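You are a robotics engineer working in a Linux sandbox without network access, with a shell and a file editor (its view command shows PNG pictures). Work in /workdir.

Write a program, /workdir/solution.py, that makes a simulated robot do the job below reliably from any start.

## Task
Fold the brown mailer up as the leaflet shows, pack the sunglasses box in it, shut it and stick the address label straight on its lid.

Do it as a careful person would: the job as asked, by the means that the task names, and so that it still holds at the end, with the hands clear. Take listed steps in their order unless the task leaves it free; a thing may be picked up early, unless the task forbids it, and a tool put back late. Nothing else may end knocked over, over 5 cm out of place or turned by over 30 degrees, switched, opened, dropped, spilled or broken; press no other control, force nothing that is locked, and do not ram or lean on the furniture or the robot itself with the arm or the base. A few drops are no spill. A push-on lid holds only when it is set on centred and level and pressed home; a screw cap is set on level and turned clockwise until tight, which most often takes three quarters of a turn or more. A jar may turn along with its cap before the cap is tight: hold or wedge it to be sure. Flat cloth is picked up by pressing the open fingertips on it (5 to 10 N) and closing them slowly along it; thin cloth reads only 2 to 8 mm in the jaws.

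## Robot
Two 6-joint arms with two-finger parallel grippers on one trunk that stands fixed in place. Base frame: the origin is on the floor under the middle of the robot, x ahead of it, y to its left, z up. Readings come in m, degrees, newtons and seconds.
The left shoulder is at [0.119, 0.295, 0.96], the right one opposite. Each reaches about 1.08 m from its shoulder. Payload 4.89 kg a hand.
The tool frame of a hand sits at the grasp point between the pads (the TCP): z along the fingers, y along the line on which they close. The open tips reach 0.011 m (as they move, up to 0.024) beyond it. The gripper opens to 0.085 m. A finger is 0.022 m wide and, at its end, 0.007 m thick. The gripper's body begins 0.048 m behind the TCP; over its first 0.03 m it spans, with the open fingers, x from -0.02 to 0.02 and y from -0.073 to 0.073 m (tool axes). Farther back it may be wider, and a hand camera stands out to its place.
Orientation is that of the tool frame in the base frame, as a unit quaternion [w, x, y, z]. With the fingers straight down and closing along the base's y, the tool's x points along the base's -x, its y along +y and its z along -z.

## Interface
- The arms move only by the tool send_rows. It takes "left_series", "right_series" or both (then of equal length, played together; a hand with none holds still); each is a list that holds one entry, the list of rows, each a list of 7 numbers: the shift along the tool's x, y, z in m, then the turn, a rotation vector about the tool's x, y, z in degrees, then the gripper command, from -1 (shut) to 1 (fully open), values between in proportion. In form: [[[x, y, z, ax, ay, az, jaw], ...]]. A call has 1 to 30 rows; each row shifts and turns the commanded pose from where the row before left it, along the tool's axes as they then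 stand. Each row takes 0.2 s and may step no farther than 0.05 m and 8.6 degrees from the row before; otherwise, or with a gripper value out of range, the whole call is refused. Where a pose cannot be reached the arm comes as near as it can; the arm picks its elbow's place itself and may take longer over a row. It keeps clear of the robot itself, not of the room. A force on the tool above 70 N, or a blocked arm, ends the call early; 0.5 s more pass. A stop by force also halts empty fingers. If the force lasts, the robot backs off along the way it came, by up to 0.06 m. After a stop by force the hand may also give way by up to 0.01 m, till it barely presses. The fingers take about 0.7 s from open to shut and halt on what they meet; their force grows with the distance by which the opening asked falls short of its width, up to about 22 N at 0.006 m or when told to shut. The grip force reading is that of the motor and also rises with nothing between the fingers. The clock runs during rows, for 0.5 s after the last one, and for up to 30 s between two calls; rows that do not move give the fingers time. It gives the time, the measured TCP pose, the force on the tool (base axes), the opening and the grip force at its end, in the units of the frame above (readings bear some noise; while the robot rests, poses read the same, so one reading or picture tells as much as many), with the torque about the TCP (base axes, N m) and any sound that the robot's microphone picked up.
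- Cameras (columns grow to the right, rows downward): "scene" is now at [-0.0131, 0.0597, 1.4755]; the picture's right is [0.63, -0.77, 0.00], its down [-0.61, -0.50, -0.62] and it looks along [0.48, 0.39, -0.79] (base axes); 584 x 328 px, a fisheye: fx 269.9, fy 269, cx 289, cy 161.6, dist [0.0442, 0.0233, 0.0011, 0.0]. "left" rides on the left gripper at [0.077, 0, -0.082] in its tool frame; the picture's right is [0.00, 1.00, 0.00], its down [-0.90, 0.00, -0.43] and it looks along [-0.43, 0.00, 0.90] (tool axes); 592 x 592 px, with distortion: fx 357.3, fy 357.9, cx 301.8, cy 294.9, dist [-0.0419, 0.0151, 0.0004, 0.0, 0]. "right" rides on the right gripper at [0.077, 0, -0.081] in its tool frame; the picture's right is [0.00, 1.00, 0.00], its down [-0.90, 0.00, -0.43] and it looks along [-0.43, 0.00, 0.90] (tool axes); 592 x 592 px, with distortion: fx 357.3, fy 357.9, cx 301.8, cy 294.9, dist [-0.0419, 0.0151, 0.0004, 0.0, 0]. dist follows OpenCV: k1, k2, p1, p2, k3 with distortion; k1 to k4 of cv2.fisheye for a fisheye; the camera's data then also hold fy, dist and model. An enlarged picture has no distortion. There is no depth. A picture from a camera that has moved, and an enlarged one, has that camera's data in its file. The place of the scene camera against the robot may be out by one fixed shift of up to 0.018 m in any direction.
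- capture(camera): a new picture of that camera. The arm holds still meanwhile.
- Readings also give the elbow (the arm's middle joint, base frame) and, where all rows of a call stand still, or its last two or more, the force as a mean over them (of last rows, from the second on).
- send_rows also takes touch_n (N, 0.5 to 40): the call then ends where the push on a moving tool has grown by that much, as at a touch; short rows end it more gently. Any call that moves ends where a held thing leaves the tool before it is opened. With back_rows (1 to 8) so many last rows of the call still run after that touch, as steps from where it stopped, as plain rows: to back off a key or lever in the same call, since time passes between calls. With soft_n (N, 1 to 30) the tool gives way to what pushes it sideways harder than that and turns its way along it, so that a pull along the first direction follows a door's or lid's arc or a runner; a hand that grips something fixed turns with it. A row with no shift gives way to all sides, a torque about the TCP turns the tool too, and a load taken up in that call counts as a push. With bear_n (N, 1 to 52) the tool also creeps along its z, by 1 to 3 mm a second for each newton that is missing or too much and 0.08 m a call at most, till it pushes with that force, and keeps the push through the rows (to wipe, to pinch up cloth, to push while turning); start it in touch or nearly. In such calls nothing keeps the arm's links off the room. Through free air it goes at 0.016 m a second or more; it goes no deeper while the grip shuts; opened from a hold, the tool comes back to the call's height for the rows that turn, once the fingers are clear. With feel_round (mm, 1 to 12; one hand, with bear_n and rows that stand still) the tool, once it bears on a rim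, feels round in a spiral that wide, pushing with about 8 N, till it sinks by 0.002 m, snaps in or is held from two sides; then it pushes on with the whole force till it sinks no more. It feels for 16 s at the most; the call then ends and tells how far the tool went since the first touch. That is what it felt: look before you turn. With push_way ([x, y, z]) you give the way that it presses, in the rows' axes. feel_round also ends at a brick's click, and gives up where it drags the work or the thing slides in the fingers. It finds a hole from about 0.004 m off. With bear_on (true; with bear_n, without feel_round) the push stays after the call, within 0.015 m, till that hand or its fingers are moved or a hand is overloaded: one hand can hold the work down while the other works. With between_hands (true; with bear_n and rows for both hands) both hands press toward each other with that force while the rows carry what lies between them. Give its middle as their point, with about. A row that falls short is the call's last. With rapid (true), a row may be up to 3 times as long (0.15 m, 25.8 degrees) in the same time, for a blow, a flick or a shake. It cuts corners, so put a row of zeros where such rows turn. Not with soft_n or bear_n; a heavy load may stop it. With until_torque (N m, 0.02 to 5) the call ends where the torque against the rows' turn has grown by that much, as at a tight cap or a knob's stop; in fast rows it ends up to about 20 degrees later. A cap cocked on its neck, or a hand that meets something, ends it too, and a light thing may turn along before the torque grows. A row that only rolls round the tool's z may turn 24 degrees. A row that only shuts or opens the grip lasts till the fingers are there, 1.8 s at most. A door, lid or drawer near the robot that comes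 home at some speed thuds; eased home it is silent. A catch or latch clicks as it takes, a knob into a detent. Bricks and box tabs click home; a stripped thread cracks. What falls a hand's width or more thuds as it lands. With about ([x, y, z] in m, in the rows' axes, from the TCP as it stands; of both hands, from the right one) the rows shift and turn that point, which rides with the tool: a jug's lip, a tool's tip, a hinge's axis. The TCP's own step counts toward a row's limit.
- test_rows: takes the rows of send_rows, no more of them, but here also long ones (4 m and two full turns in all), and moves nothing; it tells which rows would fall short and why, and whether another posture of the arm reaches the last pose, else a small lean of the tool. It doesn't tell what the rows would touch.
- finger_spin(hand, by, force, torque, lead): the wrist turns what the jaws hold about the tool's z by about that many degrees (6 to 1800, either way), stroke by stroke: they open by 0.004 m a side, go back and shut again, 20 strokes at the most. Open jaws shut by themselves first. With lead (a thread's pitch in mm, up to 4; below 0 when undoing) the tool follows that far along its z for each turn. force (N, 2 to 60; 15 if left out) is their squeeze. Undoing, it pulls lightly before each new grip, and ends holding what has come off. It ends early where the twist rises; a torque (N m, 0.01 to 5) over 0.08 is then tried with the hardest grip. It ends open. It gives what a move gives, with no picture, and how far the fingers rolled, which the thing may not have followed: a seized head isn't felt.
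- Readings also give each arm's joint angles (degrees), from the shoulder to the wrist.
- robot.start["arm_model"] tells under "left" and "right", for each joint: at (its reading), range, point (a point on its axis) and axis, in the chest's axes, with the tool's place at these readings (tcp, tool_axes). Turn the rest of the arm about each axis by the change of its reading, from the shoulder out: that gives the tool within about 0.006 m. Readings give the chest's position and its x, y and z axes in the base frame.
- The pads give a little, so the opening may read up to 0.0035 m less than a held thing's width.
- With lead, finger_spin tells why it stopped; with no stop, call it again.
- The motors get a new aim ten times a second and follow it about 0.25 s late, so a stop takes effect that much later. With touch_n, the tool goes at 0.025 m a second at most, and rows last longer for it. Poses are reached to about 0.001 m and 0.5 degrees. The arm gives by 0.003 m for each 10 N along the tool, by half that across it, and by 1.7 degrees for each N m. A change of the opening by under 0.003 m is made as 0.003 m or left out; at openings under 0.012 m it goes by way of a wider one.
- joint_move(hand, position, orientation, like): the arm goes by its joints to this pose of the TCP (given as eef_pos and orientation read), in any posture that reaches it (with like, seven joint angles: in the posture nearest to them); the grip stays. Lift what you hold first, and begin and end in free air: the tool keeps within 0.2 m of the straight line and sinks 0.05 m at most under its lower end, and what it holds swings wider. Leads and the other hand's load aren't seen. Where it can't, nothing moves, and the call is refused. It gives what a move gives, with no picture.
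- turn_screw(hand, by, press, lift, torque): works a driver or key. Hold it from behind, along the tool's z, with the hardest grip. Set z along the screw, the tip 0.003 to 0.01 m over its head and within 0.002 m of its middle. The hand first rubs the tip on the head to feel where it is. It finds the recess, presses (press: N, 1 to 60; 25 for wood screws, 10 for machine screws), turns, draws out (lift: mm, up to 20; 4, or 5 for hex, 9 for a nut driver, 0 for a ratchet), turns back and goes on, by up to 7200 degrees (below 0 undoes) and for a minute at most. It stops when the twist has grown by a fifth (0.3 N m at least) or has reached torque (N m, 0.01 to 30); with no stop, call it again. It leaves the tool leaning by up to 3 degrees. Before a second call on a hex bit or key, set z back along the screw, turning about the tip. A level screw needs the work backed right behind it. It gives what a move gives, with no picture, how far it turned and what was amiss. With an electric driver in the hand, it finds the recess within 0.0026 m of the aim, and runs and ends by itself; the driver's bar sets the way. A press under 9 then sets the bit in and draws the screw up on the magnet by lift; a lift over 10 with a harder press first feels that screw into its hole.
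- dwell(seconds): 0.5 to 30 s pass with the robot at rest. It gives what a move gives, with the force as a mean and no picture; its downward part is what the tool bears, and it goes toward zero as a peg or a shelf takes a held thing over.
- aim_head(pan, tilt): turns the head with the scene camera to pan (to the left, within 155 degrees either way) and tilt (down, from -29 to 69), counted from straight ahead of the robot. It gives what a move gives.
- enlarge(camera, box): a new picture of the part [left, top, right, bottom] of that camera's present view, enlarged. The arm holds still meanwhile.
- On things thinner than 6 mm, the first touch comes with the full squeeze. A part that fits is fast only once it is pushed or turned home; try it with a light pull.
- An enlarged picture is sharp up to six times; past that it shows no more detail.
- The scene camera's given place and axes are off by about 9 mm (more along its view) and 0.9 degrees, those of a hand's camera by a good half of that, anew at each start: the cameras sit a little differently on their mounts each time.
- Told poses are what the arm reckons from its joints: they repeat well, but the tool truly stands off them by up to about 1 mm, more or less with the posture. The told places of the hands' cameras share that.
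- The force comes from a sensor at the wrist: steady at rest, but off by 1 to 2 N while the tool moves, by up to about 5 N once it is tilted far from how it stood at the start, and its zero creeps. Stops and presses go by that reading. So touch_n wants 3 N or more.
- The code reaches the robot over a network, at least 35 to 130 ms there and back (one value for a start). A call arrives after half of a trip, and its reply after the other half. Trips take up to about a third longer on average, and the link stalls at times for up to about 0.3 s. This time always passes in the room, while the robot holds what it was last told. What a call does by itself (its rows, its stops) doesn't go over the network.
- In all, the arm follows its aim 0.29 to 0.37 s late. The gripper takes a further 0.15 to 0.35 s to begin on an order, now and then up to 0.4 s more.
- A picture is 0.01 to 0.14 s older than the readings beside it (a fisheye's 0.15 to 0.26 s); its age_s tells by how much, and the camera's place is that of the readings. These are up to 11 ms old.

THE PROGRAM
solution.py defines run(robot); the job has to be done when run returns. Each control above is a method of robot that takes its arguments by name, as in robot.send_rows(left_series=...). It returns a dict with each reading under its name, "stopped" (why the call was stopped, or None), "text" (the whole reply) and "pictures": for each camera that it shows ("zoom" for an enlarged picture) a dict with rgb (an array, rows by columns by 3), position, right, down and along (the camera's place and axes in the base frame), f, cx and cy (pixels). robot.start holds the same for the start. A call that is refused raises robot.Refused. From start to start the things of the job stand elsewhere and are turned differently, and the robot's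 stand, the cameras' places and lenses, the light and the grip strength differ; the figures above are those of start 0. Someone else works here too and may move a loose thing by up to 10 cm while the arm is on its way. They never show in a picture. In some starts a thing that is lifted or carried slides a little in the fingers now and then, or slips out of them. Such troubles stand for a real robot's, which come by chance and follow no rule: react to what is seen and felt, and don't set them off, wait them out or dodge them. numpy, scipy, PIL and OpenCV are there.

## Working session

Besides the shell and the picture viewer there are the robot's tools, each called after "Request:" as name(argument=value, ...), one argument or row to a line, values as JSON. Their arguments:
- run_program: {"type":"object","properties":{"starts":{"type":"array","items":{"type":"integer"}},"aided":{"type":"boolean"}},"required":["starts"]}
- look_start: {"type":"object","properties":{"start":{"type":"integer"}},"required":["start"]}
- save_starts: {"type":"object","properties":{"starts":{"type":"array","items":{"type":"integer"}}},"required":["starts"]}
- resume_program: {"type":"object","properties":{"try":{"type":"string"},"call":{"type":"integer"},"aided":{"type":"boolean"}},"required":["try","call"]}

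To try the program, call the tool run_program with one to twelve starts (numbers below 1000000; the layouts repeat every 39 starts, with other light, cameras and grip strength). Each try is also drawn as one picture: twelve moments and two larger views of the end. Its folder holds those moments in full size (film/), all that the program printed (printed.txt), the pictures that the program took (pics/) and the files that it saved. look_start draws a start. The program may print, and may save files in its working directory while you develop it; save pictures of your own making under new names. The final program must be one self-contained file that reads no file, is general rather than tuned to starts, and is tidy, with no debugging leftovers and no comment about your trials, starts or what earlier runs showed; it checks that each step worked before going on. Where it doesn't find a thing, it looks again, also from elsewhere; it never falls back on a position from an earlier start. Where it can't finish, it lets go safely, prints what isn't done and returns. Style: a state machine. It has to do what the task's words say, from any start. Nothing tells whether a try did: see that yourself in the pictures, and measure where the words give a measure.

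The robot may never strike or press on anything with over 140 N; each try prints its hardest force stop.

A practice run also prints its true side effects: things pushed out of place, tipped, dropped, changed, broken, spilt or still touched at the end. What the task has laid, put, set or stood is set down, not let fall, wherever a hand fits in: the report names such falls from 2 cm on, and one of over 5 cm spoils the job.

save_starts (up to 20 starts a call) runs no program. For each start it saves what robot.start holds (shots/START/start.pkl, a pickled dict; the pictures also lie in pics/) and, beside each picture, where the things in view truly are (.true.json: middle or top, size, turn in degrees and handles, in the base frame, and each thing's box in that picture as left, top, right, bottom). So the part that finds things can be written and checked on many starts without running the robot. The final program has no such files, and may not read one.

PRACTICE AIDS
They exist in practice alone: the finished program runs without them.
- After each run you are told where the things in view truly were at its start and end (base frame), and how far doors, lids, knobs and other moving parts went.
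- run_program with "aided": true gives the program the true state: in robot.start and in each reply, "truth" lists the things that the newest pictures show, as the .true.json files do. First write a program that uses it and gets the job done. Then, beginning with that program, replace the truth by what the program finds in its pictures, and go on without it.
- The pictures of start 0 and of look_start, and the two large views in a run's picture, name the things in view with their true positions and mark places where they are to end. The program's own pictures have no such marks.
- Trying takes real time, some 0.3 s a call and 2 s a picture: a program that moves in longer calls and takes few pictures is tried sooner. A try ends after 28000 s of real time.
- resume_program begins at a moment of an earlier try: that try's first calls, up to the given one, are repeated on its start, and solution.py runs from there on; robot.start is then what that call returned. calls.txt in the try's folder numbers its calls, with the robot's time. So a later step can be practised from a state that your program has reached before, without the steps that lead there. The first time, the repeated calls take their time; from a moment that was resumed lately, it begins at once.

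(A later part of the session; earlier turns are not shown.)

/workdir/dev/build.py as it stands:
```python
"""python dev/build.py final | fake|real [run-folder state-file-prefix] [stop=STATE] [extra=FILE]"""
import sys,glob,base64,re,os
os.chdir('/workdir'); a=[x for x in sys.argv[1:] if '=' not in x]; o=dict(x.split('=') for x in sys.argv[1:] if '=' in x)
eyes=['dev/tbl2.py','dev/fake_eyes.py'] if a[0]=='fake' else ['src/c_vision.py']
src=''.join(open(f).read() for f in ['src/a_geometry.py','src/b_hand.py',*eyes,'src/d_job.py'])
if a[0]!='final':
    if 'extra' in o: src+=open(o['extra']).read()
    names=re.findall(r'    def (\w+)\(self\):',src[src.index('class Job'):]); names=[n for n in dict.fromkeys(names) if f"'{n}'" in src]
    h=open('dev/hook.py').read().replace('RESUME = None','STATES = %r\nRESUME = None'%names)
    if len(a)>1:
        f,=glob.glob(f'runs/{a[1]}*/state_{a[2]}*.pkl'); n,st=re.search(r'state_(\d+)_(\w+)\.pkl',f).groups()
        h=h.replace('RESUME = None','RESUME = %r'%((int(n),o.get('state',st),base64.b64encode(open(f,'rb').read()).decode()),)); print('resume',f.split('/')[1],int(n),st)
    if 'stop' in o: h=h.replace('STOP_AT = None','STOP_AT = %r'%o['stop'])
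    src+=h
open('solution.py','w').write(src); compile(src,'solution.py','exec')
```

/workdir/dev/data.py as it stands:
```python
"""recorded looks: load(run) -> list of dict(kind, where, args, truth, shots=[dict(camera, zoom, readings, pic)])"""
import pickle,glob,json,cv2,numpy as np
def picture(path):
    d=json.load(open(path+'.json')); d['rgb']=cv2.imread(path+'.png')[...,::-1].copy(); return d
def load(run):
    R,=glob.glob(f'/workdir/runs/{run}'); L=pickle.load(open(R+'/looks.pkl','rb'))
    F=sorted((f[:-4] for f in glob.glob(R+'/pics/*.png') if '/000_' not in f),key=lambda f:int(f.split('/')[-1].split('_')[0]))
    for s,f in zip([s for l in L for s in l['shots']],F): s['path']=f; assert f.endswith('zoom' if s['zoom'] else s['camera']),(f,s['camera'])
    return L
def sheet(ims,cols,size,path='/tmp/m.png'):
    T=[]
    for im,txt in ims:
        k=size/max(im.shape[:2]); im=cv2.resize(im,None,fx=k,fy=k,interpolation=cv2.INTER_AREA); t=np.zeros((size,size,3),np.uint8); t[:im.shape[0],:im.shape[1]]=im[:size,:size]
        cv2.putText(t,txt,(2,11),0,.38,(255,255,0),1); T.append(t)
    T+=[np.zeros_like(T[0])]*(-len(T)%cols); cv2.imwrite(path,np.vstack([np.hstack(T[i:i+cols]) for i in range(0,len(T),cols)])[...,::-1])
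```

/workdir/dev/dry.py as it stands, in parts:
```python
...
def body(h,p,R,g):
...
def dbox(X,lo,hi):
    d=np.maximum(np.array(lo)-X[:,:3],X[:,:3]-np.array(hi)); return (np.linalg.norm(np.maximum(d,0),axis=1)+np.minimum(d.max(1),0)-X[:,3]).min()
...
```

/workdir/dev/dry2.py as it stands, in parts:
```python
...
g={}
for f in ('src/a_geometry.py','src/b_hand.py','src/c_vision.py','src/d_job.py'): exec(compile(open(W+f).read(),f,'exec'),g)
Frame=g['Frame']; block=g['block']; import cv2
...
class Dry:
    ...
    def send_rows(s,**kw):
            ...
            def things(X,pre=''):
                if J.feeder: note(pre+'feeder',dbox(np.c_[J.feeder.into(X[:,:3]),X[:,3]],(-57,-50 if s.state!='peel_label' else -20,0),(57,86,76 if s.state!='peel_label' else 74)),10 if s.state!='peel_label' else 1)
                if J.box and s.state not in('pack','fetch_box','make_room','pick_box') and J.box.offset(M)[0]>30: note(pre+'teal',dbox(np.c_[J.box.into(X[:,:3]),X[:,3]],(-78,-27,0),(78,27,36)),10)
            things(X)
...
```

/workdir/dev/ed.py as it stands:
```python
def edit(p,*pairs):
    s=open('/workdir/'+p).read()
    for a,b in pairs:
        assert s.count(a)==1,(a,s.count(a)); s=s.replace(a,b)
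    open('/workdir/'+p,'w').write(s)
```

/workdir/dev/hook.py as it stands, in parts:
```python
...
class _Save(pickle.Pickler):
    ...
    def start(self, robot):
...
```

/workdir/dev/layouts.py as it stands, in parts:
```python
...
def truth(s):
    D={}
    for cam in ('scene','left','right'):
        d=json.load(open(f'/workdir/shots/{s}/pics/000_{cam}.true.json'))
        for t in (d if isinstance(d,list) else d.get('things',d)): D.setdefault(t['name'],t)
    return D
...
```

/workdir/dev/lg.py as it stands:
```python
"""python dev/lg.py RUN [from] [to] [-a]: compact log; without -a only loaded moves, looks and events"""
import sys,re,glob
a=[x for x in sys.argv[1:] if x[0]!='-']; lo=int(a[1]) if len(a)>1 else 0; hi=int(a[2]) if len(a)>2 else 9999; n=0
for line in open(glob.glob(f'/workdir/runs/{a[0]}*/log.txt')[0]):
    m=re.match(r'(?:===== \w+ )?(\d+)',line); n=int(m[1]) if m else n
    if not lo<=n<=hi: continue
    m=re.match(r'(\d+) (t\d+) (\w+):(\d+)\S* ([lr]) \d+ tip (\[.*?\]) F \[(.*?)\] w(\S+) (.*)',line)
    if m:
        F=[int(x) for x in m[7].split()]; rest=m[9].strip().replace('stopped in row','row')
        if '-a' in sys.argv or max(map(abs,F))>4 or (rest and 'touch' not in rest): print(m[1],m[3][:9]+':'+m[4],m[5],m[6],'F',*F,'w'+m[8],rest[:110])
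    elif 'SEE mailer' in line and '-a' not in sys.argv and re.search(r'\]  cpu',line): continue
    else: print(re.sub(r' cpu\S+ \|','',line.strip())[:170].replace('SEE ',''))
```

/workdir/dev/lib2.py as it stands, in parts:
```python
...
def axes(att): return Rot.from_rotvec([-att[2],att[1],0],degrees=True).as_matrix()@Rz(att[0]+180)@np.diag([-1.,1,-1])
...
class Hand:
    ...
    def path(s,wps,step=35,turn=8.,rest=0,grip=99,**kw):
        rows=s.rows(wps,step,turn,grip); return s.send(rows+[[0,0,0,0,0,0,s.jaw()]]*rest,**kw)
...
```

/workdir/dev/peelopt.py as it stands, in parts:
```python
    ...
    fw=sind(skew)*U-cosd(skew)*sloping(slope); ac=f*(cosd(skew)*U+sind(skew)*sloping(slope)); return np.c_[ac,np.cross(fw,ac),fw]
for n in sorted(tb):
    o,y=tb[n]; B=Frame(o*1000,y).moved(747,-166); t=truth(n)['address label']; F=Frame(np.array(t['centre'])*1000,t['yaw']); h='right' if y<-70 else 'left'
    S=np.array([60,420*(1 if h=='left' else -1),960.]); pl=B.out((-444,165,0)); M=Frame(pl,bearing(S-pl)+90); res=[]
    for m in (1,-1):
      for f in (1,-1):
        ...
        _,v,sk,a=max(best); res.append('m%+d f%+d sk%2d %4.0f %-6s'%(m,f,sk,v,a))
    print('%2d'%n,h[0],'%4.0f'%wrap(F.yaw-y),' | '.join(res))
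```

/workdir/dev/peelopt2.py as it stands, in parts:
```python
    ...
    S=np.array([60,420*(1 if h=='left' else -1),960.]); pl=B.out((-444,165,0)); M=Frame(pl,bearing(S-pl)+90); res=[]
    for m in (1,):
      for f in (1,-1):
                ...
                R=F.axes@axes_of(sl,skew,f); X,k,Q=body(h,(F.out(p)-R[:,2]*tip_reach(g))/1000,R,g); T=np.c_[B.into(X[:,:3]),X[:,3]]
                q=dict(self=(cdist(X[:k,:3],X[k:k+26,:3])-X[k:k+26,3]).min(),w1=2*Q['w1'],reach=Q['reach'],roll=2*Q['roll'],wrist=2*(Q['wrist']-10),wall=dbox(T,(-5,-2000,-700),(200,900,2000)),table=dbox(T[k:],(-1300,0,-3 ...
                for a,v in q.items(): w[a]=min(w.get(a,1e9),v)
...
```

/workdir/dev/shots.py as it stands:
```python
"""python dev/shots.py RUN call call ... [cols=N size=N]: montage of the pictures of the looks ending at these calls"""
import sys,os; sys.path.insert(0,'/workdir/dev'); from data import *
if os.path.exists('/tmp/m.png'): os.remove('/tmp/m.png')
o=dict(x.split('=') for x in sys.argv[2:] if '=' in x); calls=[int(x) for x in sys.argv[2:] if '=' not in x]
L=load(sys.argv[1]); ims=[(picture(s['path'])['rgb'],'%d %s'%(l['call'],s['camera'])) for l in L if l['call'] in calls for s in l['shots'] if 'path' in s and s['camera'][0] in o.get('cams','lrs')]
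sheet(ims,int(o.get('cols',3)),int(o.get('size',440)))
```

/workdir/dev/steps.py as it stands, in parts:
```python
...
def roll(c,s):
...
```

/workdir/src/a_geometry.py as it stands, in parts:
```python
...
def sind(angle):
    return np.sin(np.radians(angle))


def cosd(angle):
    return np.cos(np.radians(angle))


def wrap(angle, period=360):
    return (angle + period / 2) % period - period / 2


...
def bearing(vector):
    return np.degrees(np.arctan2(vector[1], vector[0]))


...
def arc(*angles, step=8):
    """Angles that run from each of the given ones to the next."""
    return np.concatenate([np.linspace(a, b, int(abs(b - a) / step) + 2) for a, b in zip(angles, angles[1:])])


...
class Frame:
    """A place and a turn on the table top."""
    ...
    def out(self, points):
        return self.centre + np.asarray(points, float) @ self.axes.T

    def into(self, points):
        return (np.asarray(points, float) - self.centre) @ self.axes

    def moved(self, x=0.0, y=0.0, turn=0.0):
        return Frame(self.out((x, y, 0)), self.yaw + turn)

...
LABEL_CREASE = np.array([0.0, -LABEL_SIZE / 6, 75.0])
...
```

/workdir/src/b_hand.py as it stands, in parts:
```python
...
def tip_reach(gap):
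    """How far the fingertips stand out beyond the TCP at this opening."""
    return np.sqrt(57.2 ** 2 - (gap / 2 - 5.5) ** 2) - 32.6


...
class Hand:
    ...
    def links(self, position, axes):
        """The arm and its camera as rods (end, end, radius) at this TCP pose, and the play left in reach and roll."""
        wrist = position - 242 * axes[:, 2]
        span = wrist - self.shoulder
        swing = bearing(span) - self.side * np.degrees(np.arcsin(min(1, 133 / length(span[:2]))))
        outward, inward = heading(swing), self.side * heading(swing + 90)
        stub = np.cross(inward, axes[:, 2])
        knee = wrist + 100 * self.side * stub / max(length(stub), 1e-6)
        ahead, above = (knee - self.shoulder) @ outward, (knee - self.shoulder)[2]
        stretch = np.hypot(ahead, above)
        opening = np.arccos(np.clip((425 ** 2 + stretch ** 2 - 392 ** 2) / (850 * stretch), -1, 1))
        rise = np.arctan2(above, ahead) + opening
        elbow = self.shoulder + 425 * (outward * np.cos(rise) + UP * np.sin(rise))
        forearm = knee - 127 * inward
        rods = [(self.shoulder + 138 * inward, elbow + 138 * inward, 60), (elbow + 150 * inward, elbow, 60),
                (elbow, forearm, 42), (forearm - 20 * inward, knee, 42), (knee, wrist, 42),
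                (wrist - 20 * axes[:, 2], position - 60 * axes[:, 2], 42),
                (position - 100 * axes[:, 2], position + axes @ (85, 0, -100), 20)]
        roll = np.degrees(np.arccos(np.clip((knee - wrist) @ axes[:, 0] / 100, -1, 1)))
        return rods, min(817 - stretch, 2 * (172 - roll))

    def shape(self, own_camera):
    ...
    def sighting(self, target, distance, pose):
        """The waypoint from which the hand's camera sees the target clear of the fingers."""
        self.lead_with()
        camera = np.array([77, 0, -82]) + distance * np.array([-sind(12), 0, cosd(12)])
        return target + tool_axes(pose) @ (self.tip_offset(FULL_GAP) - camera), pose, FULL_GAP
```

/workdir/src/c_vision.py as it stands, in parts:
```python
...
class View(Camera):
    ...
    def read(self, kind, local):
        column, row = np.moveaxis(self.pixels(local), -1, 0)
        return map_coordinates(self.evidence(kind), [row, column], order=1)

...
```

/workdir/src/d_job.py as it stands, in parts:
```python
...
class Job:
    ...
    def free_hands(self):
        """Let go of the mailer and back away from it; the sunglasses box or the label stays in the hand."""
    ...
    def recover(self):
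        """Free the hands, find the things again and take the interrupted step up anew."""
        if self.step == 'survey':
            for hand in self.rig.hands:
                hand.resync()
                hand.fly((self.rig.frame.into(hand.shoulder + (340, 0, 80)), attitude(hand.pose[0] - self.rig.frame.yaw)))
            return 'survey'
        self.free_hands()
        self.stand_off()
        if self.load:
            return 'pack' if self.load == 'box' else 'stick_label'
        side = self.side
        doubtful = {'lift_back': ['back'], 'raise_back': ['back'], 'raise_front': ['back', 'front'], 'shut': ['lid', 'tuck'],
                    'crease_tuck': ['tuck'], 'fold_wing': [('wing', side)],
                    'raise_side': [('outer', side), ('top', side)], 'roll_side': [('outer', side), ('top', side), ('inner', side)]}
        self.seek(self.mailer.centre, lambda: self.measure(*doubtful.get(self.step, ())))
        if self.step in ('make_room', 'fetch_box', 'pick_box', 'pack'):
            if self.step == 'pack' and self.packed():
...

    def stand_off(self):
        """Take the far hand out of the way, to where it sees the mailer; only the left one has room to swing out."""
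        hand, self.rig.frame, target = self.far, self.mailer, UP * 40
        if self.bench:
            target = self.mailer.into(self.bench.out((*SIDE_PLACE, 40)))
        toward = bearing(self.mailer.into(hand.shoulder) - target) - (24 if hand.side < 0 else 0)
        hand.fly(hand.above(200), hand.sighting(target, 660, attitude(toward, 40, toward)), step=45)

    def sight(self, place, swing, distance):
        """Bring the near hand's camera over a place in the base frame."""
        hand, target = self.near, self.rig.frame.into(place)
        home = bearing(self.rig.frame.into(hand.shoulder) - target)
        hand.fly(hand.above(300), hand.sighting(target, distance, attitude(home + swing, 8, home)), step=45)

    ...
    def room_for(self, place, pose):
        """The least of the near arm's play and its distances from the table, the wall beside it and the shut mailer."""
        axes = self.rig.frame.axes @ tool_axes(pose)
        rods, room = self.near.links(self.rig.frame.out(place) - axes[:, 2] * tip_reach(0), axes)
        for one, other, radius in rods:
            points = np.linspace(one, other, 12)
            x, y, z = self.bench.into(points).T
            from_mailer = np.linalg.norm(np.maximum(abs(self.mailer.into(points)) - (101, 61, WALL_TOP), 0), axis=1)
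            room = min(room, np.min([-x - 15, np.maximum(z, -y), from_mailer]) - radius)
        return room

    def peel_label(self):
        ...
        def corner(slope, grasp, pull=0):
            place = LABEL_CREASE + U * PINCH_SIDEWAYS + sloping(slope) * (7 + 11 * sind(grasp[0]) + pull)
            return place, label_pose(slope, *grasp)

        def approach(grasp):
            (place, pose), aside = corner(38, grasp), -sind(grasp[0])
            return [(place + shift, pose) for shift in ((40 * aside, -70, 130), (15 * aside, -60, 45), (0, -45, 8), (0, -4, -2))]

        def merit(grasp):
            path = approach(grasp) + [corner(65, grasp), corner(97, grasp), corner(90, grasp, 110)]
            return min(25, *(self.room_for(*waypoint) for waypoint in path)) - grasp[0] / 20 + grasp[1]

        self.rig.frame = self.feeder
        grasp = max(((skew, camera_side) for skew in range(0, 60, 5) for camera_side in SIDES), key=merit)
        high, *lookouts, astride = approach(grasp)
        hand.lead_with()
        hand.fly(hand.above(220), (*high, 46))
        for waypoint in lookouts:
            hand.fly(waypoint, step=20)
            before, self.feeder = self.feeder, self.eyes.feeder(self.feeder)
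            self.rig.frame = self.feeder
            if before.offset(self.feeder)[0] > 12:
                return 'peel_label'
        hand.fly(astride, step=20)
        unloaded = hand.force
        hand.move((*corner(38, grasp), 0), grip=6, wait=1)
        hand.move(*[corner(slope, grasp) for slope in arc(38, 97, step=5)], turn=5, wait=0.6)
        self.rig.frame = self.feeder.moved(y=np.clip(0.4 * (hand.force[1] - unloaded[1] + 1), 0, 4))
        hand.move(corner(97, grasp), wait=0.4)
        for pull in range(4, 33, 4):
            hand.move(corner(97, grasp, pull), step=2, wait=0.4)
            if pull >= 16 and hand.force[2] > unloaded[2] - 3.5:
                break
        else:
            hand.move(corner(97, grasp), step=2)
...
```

```bash
cd /workdir && python - <<'E'
import pickle
s=pickle.load(open('shots/1/start.pkl','rb')); print(s['arm_model']['left']['range'], s['arm_model']['left']['at'])
E
cat > /tmp/p3.py <<'E'
import sys,numpy as np
sys.path.insert(0,'/workdir/dev'); from dry import body,dbox; from layouts import tb,truth
from scipy.spatial.distance import cdist
for f in ('src/a_geometry.py','src/b_hand.py'): exec(open('/workdir/'+f).read())
def sloping(a): return np.array([0,-cosd(a),sind(a)])
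def axes_of(slope,skew,f):
    fw=sind(skew)*U-cosd(skew)*sloping(slope); ac=f*(cosd(skew)*U+sind(skew)*sloping(slope)); return np.c_[ac,np.cross(fw,ac),fw]
for n in (1,6):
    o,y=tb[n]; B=Frame(o*1000,y).moved(747,-166); t=truth(n)['address label']; F=Frame(np.array(t['centre'])*1000,t['yaw']); h='left'
    S=np.array([60,420,960.]); pl=B.out((-444,165,0)); M=Frame(pl,bearing(S-pl)+90)
    for f,sk in ((1,20),(1,25),(1,30),(1,35),(-1,10),(-1,15),(-1,20),(-1,45)):
        skew=sk; out=[]
        def c(slope,pull=0): return LABEL_CREASE+U*-35+sloping(slope)*(7+11*sind(sk)+pull)
        for p,sl,g in ((c(38)+(-40*sind(skew),-70,130),38,46),(c(38)+(-15*sind(skew),-60,45),38,46),(c(38)+(0,-45,8),38,46),(c(38),38,46),(c(50),50,0),(c(65),65,0),(c(80),80,0),(c(97),97,0),(c(90,110),90,0)):
            R=F.axes@axes_of(sl,skew,f); X,k,Q=body(h,(F.out(p)-R[:,2]*tip_reach(g))/1000,R,g); T=np.c_[B.into(X[:,:3]),X[:,3]]
            out.append('%3.0f/%3.0f'%(dbox(T,(0,-2000,-700),(200,900,2000)),Q['roll'] if f>0 else (cdist(X[:k,:3],X[k:k+26,:3])-X[k:k+26,3]).min()))
        print(n,f,sk,' '.join(out))
E
python /tmp/p3.py
```

```text
[[-170.0, 170.0], [-95.0, 112.0], [0.0, 0.0], [2.0, 164.0], [-66.0, 273.0], [-170.0, 170.0], [-175.0, 175.0]] [-28.14, -12.09, 0.0, 114.61, 102.49, 89.99, -28.15]
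1 1 20  -6/  2  -7/  3  -2/  5  25/  9  39/  6  61/  4  82/  3 108/  3  97/  3
1 1 25   6/  8   4/  9   8/ 11  35/ 15  50/ 10  69/  6  91/  4 118/  2 107/  3
1 1 30  19/ 14  15/ 16  18/ 17  46/ 21  58/ 14  78/  9 100/  5 128/  1 116/  2
1 1 35  31/ 20  25/ 21  27/ 23  54/ 26  67/ 18  87/ 11 110/  5 138/  0 126/  2
1 -1 10 -25/ 35 -22/ 33 -15/ 30  12/ 23  36/ 46  73/ 75  96/101 117/129 108/118
1 -1 15  -1/ 24   0/ 22   6/ 19  33/ 13  58/ 41  83/ 72 103/101 124/131 116/119
1 -1 20  24/ 14  23/ 12  28/ 10  55/  6  73/ 36  93/ 71 111/102 130/132 122/120
1 -1 45  89/  9  81/ 11  82/ 13 109/ 19 119/ 40 132/ 74 138/107 142/136 141/128
6 1 20   5/ -3   4/ -2   8/  0  34/  5  47/  3  67/  2  87/  1 112/  1 102/  1
6 1 25  18/  4  15/  5  18/  7  44/ 12  58/  7  76/  4  97/  2 122/  0 111/  1
6 1 30  31/ 10  26/ 12  29/ 13  54/ 18  66/ 11  85/  6 106/  3 133/ -0 122/  1
6 1 35  42/ 16  36/ 18  37/ 19  63/ 23  75/ 15  94/  9 116/  4 143/ -1 132/  1
6 -1 10 -10/ 41  -8/ 39  -1/ 37  25/ 29  48/ 50  80/ 77 101/103 122/130 114/119
6 -1 15  15/ 31  15/ 29  21/ 26  46/ 18  70/ 44  91/ 74 109/103 131/131 122/120
6 -1 20  40/ 19  38/ 18  43/ 15  69/ 10  82/ 39 100/ 72 118/103 137/132 130/121
6 -1 45 101/  5  92/  6  92/  8 118/ 14 128/ 37 141/ 72 144/106 148/135 146/126
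```

```bash
cd /workdir && python - <<'E'
s=open('dev/peelopt.py').read()
s=s.replace("for n in sorted(tb):","from scipy.spatial.distance import cdist\nS0=int(sys.argv[1]); G0=2*(33.3*sind(S0)+2.5)\nfor n in sorted(tb):")
s=s.replace("for m in (1,-1):","for m in (1,):").replace("c(38)","c(S0)").replace(",38,46)",",S0,G0)")
s=s.replace("q=dict(","q=dict(self=(cdist(X[:k,:3],X[k:k+26,:3])-X[k:k+26,3]).min(),")
s=s.replace("    print('%2d'%n,h[0],'%4.0f'%wrap(F.yaw-y),' | '.join(res))","    print('%2d'%n,h[0],' '.join(r[4:].replace('  ',' ') for r in res),end='\\n' if n%2 else ' || ')")
open('dev/peelopt2.py','w').write(s)
E
python dev/peelopt2.py 47
```

```text
 0 l f+1 sk10  31 reach  f-1 sk10  31 reach  ||  1 l f+1 sk30  2 roll  f-1 sk25  26 self 
 2 r f+1 sk25  37 wall  f-1 sk25  37 wall  ||  3 r f+1 sk10  38 wall  f-1 sk10  38 wall 
 4 r f+1 sk15  41 wall  f-1 sk15  41 wall  ||  5 l f+1 sk35  32 reach  f-1 sk35  32 reach 
 6 l f+1 sk25  1 roll  f-1 sk20  32 self  ||  7 l f+1 sk15  34 reach  f-1 sk15  32 self 
 8 r f+1 sk35  42 wall  f-1 sk35  42 wall  ||  9 l f+1 sk30  33 reach  f-1 sk30  33 reach 
10 r f+1 sk40  38 wall  f-1 sk40  38 wall  || 11 l f+1 sk15  35 roll  f-1 sk30  34 self 
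12 l f+1 sk 0  51 self  f-1 sk10  36 self  || 13 l f+1 sk 0  40 reach  f-1 sk10  30 self 
14 l f+1 sk20  39 reach  f-1 sk20  39 reach  || 15 r f+1 sk55  39 wall  f-1 sk55  39 wall 
16 l f+1 sk10  36 reach  f-1 sk10  36 reach  || 17 l f+1 sk 0  65 reach  f-1 sk 0  59 self 
18 r f+1 sk 5  46 wall  f-1 sk 5  46 wall  || 19 r f+1 sk25  37 wall  f-1 sk25  37 wall 
20 l f+1 sk40  35 reach  f-1 sk40  35 reach  || 21 l f+1 sk45  27 reach  f-1 sk45  27 reach 
22 l f+1 sk 0  51 self  f-1 sk10  36 self  || 23 r f+1 sk10  35 wall  f-1 sk10  35 wall 
24 l f+1 sk35  29 roll  f-1 sk30  33 self  || 25 r f+1 sk10  34 wall  f-1 sk10  34 wall 
26 l f+1 sk35  39 mailer f-1 sk35  39 mailer || 27 l f+1 sk25  26 roll  f-1 sk 0  35 self 
28 r f+1 sk20  35 wall  f-1 sk20  35 wall  || 29 r f+1 sk15  40 wall  f-1 sk15  40 wall 
30 r f+1 sk15  32 wall  f-1 sk15  32 wall  || 31 r f+1 sk15  48 wall  f-1 sk15  48 wall 
32 l f+1 sk20  30 wall  f-1 sk25  35 self  || 33 l f+1 sk 0  48 reach  f-1 sk 5  30 self 
34 l f+1 sk 0  42 mailer f-1 sk 0  42 mailer || 35 l f+1 sk10  30 reach  f-1 sk25  32 self 
36 l f+1 sk 0  39 roll  f-1 sk15  30 self  || 37 l f+1 sk 0  33 reach  f-1 sk10  31 self 
38 l f+1 sk10  42 reach  f-1 sk10  42 reach  || 
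```

```bash
cd /workdir && python - <<'E'
import sys; sys.path.insert(0,'dev')
from ed import edit
edit('src/b_hand.py',
("        forearm = knee - 127 * inward\n","        forearm, camera = knee - 127 * inward, position + axes @ (85, 0, -100)\n"),
("""                (wrist - 20 * axes[:, 2], position - 60 * axes[:, 2], 42),
                (position - 100 * axes[:, 2], position + axes @ (85, 0, -100), 20)]
""","""                (wrist - 20 * axes[:, 2], position - 60 * axes[:, 2], 42), (position - 100 * axes[:, 2], camera, 20)]
"""),
("        return rods, min(817 - stretch, 2 * (172 - roll))\n",
 "        from_forearm = np.linalg.norm(np.linspace(elbow, forearm) - camera, axis=1).min() - 66\n        return rods, min(817 - stretch, 2 * (172 - roll), from_forearm)\n"),
("and the play left in reach and roll.","and the play that is left to them."))
edit('src/d_job.py',
("np.min([-x - 15,","np.min([-x - 8,"),
("corner(38, grasp), -sind","corner(47, grasp), -sind"),
("(*high, 46))","(*high, 54))"),
("(*corner(38, grasp), 0)","(*corner(47, grasp), 0)"),
("arc(38, 97, step=5)","arc(47, 97, step=5)"),
("def stand_off(self):","def stand_off(self, distance=660):"),
("hand.sighting(target, 660,","hand.sighting(target, distance,"),
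("""        self.stand_off()
        self.folds.update(lid=91, tuck=89)""","""        self.stand_off(740)
        self.folds.update(lid=91, tuck=89)"""),
("""        self.free_hands()
        self.stand_off()
""","""        self.free_hands()
        self.stand_off(740)
"""))
E
sed -i "s/if J.box and s.state not in('pack','fetch_box','make_room','pick_box')/if J.box and s.state not in('pack','fetch_box','make_room','pick_box','peel_label','stick_label','rub_label','shut','square_wings')/" dev/dry2.py
(python dev/dry2.py $(seq 0 19) > /tmp/dryA.txt 2>&1 &  python dev/dry2.py $(seq 20 38) > /tmp/dryB.txt 2>&1; wait); grep -h calls /tmp/dryA.txt /tmp/dryB.txt | sed 's/ calls.*grasp//' | tr '\n' ';'; echo; grep -hi "peel\|stick\|rub\|stand_off\|Error\|Trace" /tmp/dryA.txt /tmp/dryB.txt | cut -c1-250
```

```text
0 (10, 1);1 (20, -1);2 (20, 1);3 (5, 1);4 (10, 1);5 (35, 1);6 (20, -1);7 (15, 1);8 (30, 1);9 (30, 1);10 (35, 1);11 (15, 1);12 (0, 1);13 (0, 1);14 (15, 1);15 (50, 1);16 (10, 1);17 (0, 1);18 (0, 1);19 (20, 1);20 (35, 1);21 (45, 1);22 (0, 1);23 (10, 1);24 (30, 1);25 (10, 1);26 (30, 1);27 (0, -1);28 (15, 1);29 (10, 1);30 (15, 1);31 (10, 1);32 (15, 1);33 (0, 1);34 (0, 1);35 (10, 1);36 (0, 1);37 (0, 1);38 (5, 1);
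hover:205<rub_lab r self 22(15)
stick_label:905 r self 21(15); link/fw 3(15)
stick_label:906 r self 24(15)
```

```bash
cd /workdir; python dev/build.py real 057_start118 355_shut
```

```text
resume 057_start118 355 shut
```

Request:
resume_program(
  try="057_start118",
  call=355,
  aided=true,
)

```text
start 118: the program ran to its end; ended at 858 s after 109 calls; force stops 0; side effects: none; picture: runs/058_start118/film.png
truly, at the start (base frame, m): brown mailer middle [0.642, 0.358, 0.741], turned 13.0 degrees; sunglasses box middle [0.814, 0.152, 0.758], turned -90.0 degrees; brown mailer inside top [0.641, 0.361, 0.743], turned 13.0 degrees; address label middle [0.954, 0.288, 0.815], turned -8.0 degrees; brown mailer left back ear middle [0.504, 0.417, 0.741], turned to 0.0 degrees (shut 90.0, open 0.0); brown mailer left lid wing middle [0.494, 0.508, 0.741], turned to 0.0 degrees (shut 90.0, open 0.0); brown mailer left wall top middle [0.481, 0.32, 0.741], turned to -0.0 degrees (shut 90.0, open 0.0); brown mailer left outer wall middle [0.515, 0.328, 0.741], turned to -0.0 degrees (shut 90.0, open 0.0); brown mailer left inner wall middle [0.448, 0.313, 0.741], turned to -0.0 degrees (shut 90.0, open 0.0); brow pad middle [0.354, 0.556, 0.754], turned -45.0 degrees; ear grip middle [0.403, 0.605, 0.764], turned -45.0 degrees; brown mailer back wall middle [0.621, 0.446, 0.741], turned to -0.0 degrees (shut 90.0, open 0.0); brown mailer lid middle [0.601, 0.532, 0.741], turned to -0.0 degrees (shut 90.0, open 0.0); side shield middle [0.455, 0.657, 0.772], turned -45.0 degrees; brown mailer left front ear middle [0.544, 0.243, 0.741], turned to -0.0 degrees (shut 90.0, open 0.0); brown mailer tuck flap middle [0.582, 0.615, 0.741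], turned to -0.0 degrees (shut 90.0, open 0.0)
truly, at the end (base frame, m): brown mailer middle [0.605, 0.397, 0.741], turned -92.0 degrees; sunglasses box middle [0.614, 0.396, 0.761], turned 88.0 degrees; brown mailer inside top [0.609, 0.397, 0.743], turned -92.0 degrees; address label middle [0.603, 0.38, 0.804], turned -99.0 degrees; brown mailer lid middle [0.606, 0.397, 0.802], turned to 91.5 degrees (shut 90.0, open 0.0); brown mailer right wall top middle [0.601, 0.302, 0.805], turned to 84.4 degrees (shut 90.0, open 0.0); brown mailer left wall top middle [0.609, 0.492, 0.805], turned to 87.0 degrees (shut 90.0, open 0.0); brown mailer front wall middle [0.546, 0.4, 0.773], turned to 89.4 degrees (shut 90.0, open 0.0); brown mailer tuck flap middle [0.549, 0.399, 0.772], turned to 88.1 degrees (shut 90.0, open 0.0); brown mailer right lid wing middle [0.602, 0.31, 0.779], turned to 90.3 degrees (shut 90.0, open 0.0); brown mailer right front ear middle [0.568, 0.303, 0.772], turned to 89.5 degrees (shut 90.0, open 0.0); brown mailer right inner wall middle [0.601, 0.306, 0.774], turned to 94.9 degrees (shut 90.0, open 0.0); brown mailer right outer wall middle [0.601, 0.299, 0.773], turned to 89.6 degrees (shut 90.0, open 0.0); brown mailer left lid wing middle [0.609, 0.483, 0.779], turned to 92.4 degrees (shut 90.0, open 0.0); brown mailer left front ear middle [0.576, 0.493, 0.772], turned to 89.5 degrees (shut 90.0, open 0.0); brown mailer back wall middle [0.663, 0.395, 0.773], turned to 90.8 degrees (shut 90.0, open 0.0)
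truly, parts that move: brown mailer left back ear turns from 90 (shut) to 0 (open) degrees: 0 at the start, -72.8 to 157.6 on the way, 89.5 at the end; brown mailer left lid wing turns from 90 (shut) to 0 (open) degrees: 0 at the start, 0 to 157.5 on the way, 92.4 at the end; brown mailer left wall top turns from 90 (shut) to 0 (open) degrees: -0 at the start, -0 to 98.9 on the way, 87 at the end; brown mailer left outer wall turns from 90 (shut) to 0 (open) degrees: -0 at the start, -0 to 90.4 on the way, 89.6 at the end; brown mailer left inner wall turns from 90 (shut) to 0 (open) degrees: -0 at the start, -0 to 110 on the way, 92.3 at the end; brown mailer back wall turns from 90 (shut) to 0 (open) degrees: -0 at the start, -0.6 to 160.7 on the way, 90.8 at the end; brown mailer lid turns from 90 (shut) to 0 (open) degrees: -0 at the start, -1.1 to 91.5 on the way, 91.5 at the end; brown mailer left front ear turns from 90 (shut) to 0 (open) degrees: -0 at the start, -0 to 160.8 on the way, 89.5 at the end
355 shut; 380 peel_label; TROUBLE the label is not to be seen
peel_label: the label is not to be seen
389 recover; 400 peel_label; 418 stick_label; 435 rub_label; The label lies 6.1 degrees from straight.
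The mailer is folded, packed, shut and labelled.
```

```bash
cd /workdir; python dev/lg.py 058 378 445 -a | cut -c1-230; grep -n "SEE posed" runs/058*/log.txt | cut -c1-200
```

```text
380 mailer [-444 166 -47] err 2.2 1.6 -0.6 
===== peel_label 380
381 peel_labe:1749 l [-49 -94 209] F 0 2 2 w54.7 lbe=90
382 peel_labe:1751 l [-40 -84 126] F -1 2 3 w54.7 
385 feeder [-126 330 36] err 0.5 -2.9 -1.5
386 peel_labe:1751 l [-35 -69 89] F 0 1 3 w54.7 
TROUBLE peel_label the label is not to be seen
===== recover 389
390 free_hand:1021 l [-36 -71 91] F -1 1 3 w68.8 
391 free_hand:1022 l [-84 -160 200] F 0 2 3 w68.8 
392 stand_off:1123 r [429 -294 474] F -3 2 1 w85.1 
393 sight:1129 l [-1 -89 447] F 0 0 1 w83.5 
396 mailer [-445 166 -47] err 1.7 1.3 -0.5 
397 sight:1129 l [-44 100 447] F 1 0 1 w83.5 low=90
400 feeder [-127 331 36] err 0.0 -1.8 -0.6
===== peel_label 400
401 peel_labe:1749 l [-49 -94 213] F -1 2 3 w54.4 
402 peel_labe:1751 l [-40 -84 128] F 0 2 2 w54.4 
405 feeder [-126 330 36] err -0.1 -2.7 -1.0
406 peel_labe:1751 l [-35 -69 91] F 0 2 3 w54.4 
409 feeder [-126 329 36] err -1.1 -3.9 -1.0
410 peel_labe:1756 l [-35 -27 81] F 0 1 2 w54.4 
411 peel_labe:1758 l [-36 -23 84] F 0 3 3 w0.3 L=[-128 335 87 37]
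412 peel_labe:1759 l [-36 -14 87] F 0 3 2 w0.3 L=[-128 342 92 37]
413 peel_labe:1761 l [-35 -15 87] F 0 2 3 w0.6 
414 peel_labe:1763 l [-35 -15 90] F 0 0 1 w0.6 
415 peel_labe:1763 l [-35 -15 95] F 1 0 1 w0.3 L=[-127 342 95 37]
416 peel_labe:1763 l [-35 -15 99] F 1 0 1 w0.3 L=[-126 342 98 36]
417 peel_labe:1763 l [-35 -14 103] F 0 -1 0 w0.3 L=[-126 342 99 35]
418 peel_labe:1770 l [-35 3 203] F 1 -1 1 w0.3 L=[-127 334 175 36]
===== stick_label 418
419 hover:1098 l [-20 50 206] F 1 1 -2 w0.3 L=[-396 188 177 -47]
422 mailer [-445 165 -47] err 2.3 0.7 -0.4 
424 posed (array([661.85252105, 375.2571825 , 916.72509427]), array([[-0.03452245, -0.01004343,  0.99935346],
cpu0.1 |
425 stick_lab:1795 l [-21 -6 145] F 3 2 4 w0.3 L=[-430 162 119 -53]
428 mailer [-445 165 -47] err 2.5 0.6 -0.6 
429 stick_lab:1797 l [-21 -7 123] F 2 1 3 w0.3 M=[-446 166 1 -48] B=[-439 172 21 132] L=[-424 164 101 -50]
430 stick_lab:1798 l [-21 -25 77] F 3 1 4 w0.3 L=[-430 157 78 -48]
431 stick_lab:1799 l [-22 -10 80] F 0 1 -3 w0.3 L=[-423 157 81 -47]
432 stick_lab:1802 l [-21 -10 80] F 1 0 -3 w18.2 L=[-425 154 81 -54]
433 stick_lab:1803 l [-22 -9 72] F 2 2 4 w19.2 M=[-448 166 1 -48] B=[-441 171 21 132] L=[-427 153 76 -54] lid=92
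434 stick_lab:1805 l [-21 7 63] F 0 3 1 w71.0 M=[-451 162 1 -47] B=[-444 168 21 133] L=[-441 149 64 -54] lid=91
435 stick_lab:1806 l [-38 26 127] F 2 0 -3 w73.0 B=[-445 167 21 133]
===== rub_label 435
436 hover:1098 l [16 0 174] F -1 0 -1 w0.0 
439 mailer [-450 161 -47] err 1.4 0.2 -0.5 
440 rub_label:1817 l [15 1 69] F -1 1 0 w0.0 
441 rub_label:1818 l [16 1 64] F 0 -3 10 w0.0 lid=92
442 rub_label:1817 l [15 34 66] F 0 -1 0 w0.0 
443 rub_label:1818 l [15 35 65] F 1 -3 10 w0.0 M=[-451 162 2 -47] B=[-444 168 21 133]
444 rub_label:1817 l [48 34 65] F -1 -1 0 w0.0 M=[-451 162 1 -47] B=[-445 167 21 133]
445 rub_label:1818 l [48 35 65] F 0 -3 9 w0.0 M=[-451 162 2 -47] B=[-444 168 21 133] L=[-440 149 64 -54]
54:424 SEE posed (array([661.85252105, 375.2571825 , 916.72509427]), array([[-0.03452245, -0.01004343,  0.99935346],
88:464 SEE posed (array([603.0378365 , 379.59785844, 804.22668718]), array([[-1.48863033e-01,  9.88542313e-01, -2.497 cpu0.1 | 
```

```bash
cd /workdir && python dev/lg.py 057_start152 352 382 -a | cut -c1-170 | grep -v "^cpu"; python dev/lg.py 057_start127 380 390 -a | cut -c1-170 | grep -v "^cpu"; python dev/shots.py 058_start118 387 388 389 423 424 426 427 428
```

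```text
353 feeder [-168 317 17] err -1.1 0.4 0.1
354 peel_labe:1748 l [-35 -27 77] F -2 -1 0 w45.6 
355 peel_labe:1750 l [-35 -24 81] F -2 -2 2 w0.5 L=[-167 320 85 17]
356 peel_labe:1751 l [-35 -17 84] F 0 -2 0 w0.5 L=[-167 321 92 17]
357 peel_labe:1753 l [-35 -17 84] F 0 -3 0 w0.5 
358 peel_labe:1755 l [-35 -17 85] F 1 -3 -2 w0.5 
359 peel_labe:1755 l [-35 -16 91] F 2 -2 0 w0.5 L=[-167 321 94 17]
360 peel_labe:1755 l [-35 -16 94] F 2 -4 0 w0.5 L=[-167 321 95 17]
361 peel_labe:1755 l [-35 -16 99] F 2 -3 0 w0.5 L=[-166 322 96 17]
362 peel_labe:1762 l [-35 3 199] F 0 0 -1 w0.5 L=[-166 320 169 18]
===== stick_label 362
363 hover:1098 l [-19 49 204] F 0 2 1 w0.5 L=[-395 180 174 -53]
366 mailer [-446 166 -53] err 0.4 1.2 0.1  L=[-396 179 174 -53]
368 posed (array([729.13408164, 300.03780663, 913.7512363 ]), array([[-0.13395098, -0.00832679,  0.99095298],
369 stick_lab:1786 l [-21 -6 144] F -1 0 -1 w0.5 L=[-431 159 117 -58]
372 mailer [-446 165 -53] err 0.6 0.7 -0.0  L=[-431 159 116 -58]
373 stick_lab:1788 l [-21 -5 121] F -1 1 -1 w0.5 L=[-422 162 100 -55]
374 stick_lab:1789 l [-21 -25 75] F -2 0 -1 w0.5 L=[-430 154 76 -53]
375 stick_lab:1790 l [-20 -11 79] F 0 1 1 w0.5 M=[-447 164 1 -53] B=[-439 169 21 127] L=[-425 152 80 -53] lid=90 tuck=90
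376 stick_lab:1793 l [-21 -11 78] F 0 1 0 w18.5 M=[-446 165 1 -53] B=[-438 170 21 128] L=[-423 154 80 -52] lid=91 tuck=89
377 stick_lab:1794 l [-21 -10 73] F 2 1 5 w18.0 L=[-423 154 77 -52] tuck=88
378 stick_lab:1796 l [-21 7 66] F 0 3 5 w73.7 M=[-445 166 1 -53] B=[-438 171 21 127] L=[-434 155 65 -52]
379 stick_lab:1797 l [-29 25 128] F 1 1 0 w72.7 M=[-446 165 1 -53]
===== rub_label 379
380 hover:1098 l [16 1 174] F 0 1 0 w0.0 
381 mailer [-442 161 22] err -0.0 -1.9 0.0 
382 stick_lab:1788 r [-20 -7 124] F 0 -1 -1 w0.4 M=[-444 164 1 22] B=[-448 172 21 22] L=[-435 183 100 20]
383 stick_lab:1789 r [-20 -27 77] F 0 -1 0 w0.4 L=[-430 173 76 22]
384 stick_lab:1790 r [-21 -10 82] F 0 0 0 w0.4 M=[-443 161 2 22] B=[-448 169 22 22] L=[-430 173 80 22]
385 stick_lab:1793 r [-21 -10 82] F -1 0 0 w17.8 M=[-446 168 1 21] B=[-450 177 21 21] L=[-432 179 79 20]
386 stick_lab:1794 r [-20 -9 77] F 0 0 5 w17.8 lid=92
387 stick_lab:1796 r [-20 8 69] F 0 1 5 w73.6 M=[-446 168 1 20] B=[-450 176 21 20] L=[-432 172 64 20] lid=91
388 stick_lab:1797 r [-64 25 129] F 0 -1 0 w73.3 
===== rub_label 388
389 hover:1098 r [15 1 175] F 0 0 0 w0.0 
```

View /tmp/m.png

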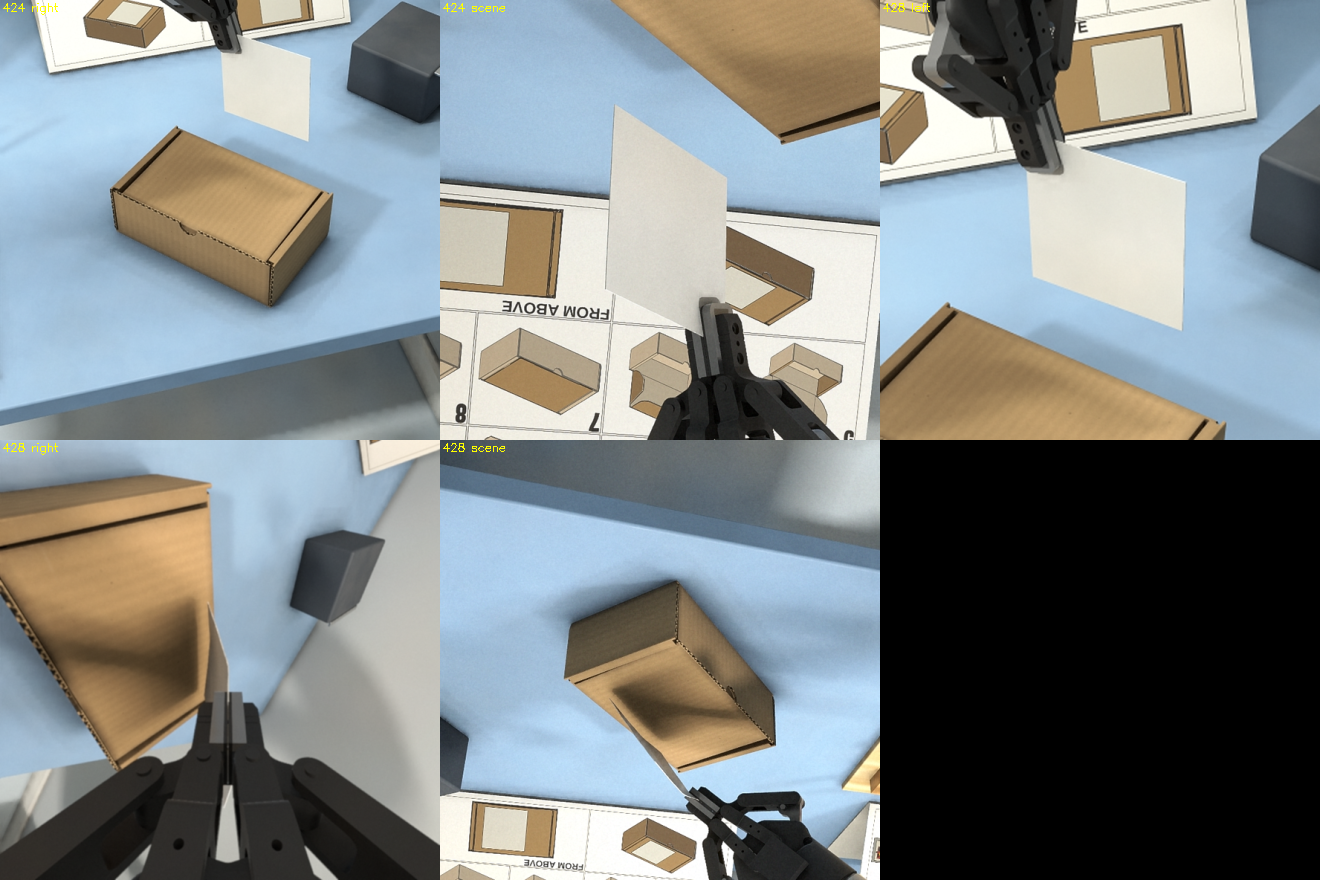

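```bash
cd /workdir && ls runs/058*/pics | head -30; python - <<'E'
import glob,cv2,numpy as np
fs=sorted(glob.glob('/workdir/runs/058*/pics/*zoom*.png'))
print([f.split('/')[-1] for f in fs])
E
```

```text
403_zoom.json
403_zoom.png
405_zoom.json
405_zoom.png
406_zoom.json
406_zoom.png
407_zoom.json
407_zoom.png
411_zoom.json
411_zoom.png
412_zoom.json
412_zoom.png
427_zoom.json
427_zoom.png
428_zoom.json
428_zoom.png
429_zoom.json
429_zoom.png
432_zoom.json
432_zoom.png
433_zoom.json
433_zoom.png
434_zoom.json
434_zoom.png
436_zoom.json
436_zoom.png
437_zoom.json
437_zoom.png
438_zoom.json
438_zoom.png
['403_zoom.png', '405_zoom.png', '406_zoom.png', '407_zoom.png', '411_zoom.png', '412_zoom.png', '427_zoom.png', '428_zoom.png', '429_zoom.png', '432_zoom.png', '433_zoom.png', '434_zoom.png', '436_zoom.png', '437_zoom.png', '438_zoom.png', '444_zoom.png', '445_zoom.png', '446_zoom.png', '448_zoom.png', '449_zoom.png', '450_zoom.png', '453_zoom.png', '454_zoom.png', '455_zoom.png', '457_zoom.png', '458_zoom.png', '459_zoom.png', '471_zoom.png', '472_zoom.png', '473_zoom.png', '474_zoom.png', '475_zoom.png', '477_zoom.png', '478_zoom.png', '479_zoom.png', '488_zoom.png', '489_zoom.png', '490_zoom.png', '511_zoom.png', '512_zoom.png', '513_zoom.png', '514_zoom.png', '515_zoom.png', '516_zoom.png']
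```

```bash
cd /workdir && cat dev/shots.py; cat dev/replay2.py
```

```text
"""python dev/shots.py RUN call call ... [cols=N size=N]: montage of the pictures of the looks ending at these calls"""
import sys,os; sys.path.insert(0,'/workdir/dev'); from data import *
if os.path.exists('/tmp/m.png'): os.remove('/tmp/m.png')
o=dict(x.split('=') for x in sys.argv[2:] if '=' in x); calls=[int(x) for x in sys.argv[2:] if '=' not in x]
L=load(sys.argv[1]); ims=[(picture(s['path'])['rgb'],'%d %s'%(l['call'],s['camera'])) for l in L if l['call'] in calls for s in l['shots'] if 'path' in s and s['camera'][0] in o.get('cams','lrs')]
sheet(ims,int(o.get('cols',3)),int(o.get('size',440)))
"""python dev/replay2.py RUN [calls..]: replay mailer looks with nominal folds; shows doubtful scans"""
exec(open('/workdir/dev/vis.py').read())
SET=dict(x.split('=') for x in sys.argv if '=' in x); sys.argv=[x for x in sys.argv if '=' not in x]; run=sys.argv[1]; n=int(run.split('start')[1]); L=load(run); E,_,M=calibrated(L,n); B=None
for l in L:
    if l['kind']!='mailer': continue
    if len(sys.argv)>2 and str(l['call']) not in sys.argv[2:]: continue
    a=l['args']; doubt=[tuple(x) if isinstance(x,list) else x for x in (a[2] if len(a)>2 else [])]
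    V_=views_of(E,l['shots']); V_=[v for v in V_ if len(a)<4 or v.name in a[3]]
    if not V_: continue
    E.around=lambda *a,**k:V_; E.shares=[]; f0={k:a[1].get(k,0) for k in CREASES}
    f0.update({k:float(v) for k,v in SET.items()})
    try: F,f=E.mailer(FR(a[0]),f0,doubt)
    except Lost: print(l['call'],'LOST',E.shares); continue
    B=FR(l['bench']); print(l['call'],l['where'].split('<')[-1].split(':')[0],B.into(F.centre)[:2],round(wrap(F.yaw-B.yaw),1),E.shares,''.join(v.name[0] for v in V_),' '.join('%s%.0f(%.0f)%s'%(SHORT[k],f[k],f0[k],'*'*(k in doubt)) for k in CREASES if abs(f[k]-f0[k])>3.5 or k in doubt))
```

```bash
cd /workdir && python - <<'E'
import sys; sys.path.insert(0,'dev')
from data import *
d='/workdir/runs/058_start118/pics/'
sheet([(picture(d+'%d_zoom.png'%i)['rgb'],str(i)) for i in (432,433,434,436,437,438)],3,400)
E
```

```text
Traceback (most recent call last):
  File "<stdin>", line 4, in <module>
  File "/workdir/dev/data.py", line 4, in picture
    d=json.load(open(path+'.json')); d['rgb']=cv2.imread(path+'.png')[...,::-1].copy(); return d
                ~~~~^^^^^^^^^^^^^^
FileNotFoundError: [Errno 2] No such file or directory: '/workdir/runs/058_start118/pics/432_zoom.png.json'
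```

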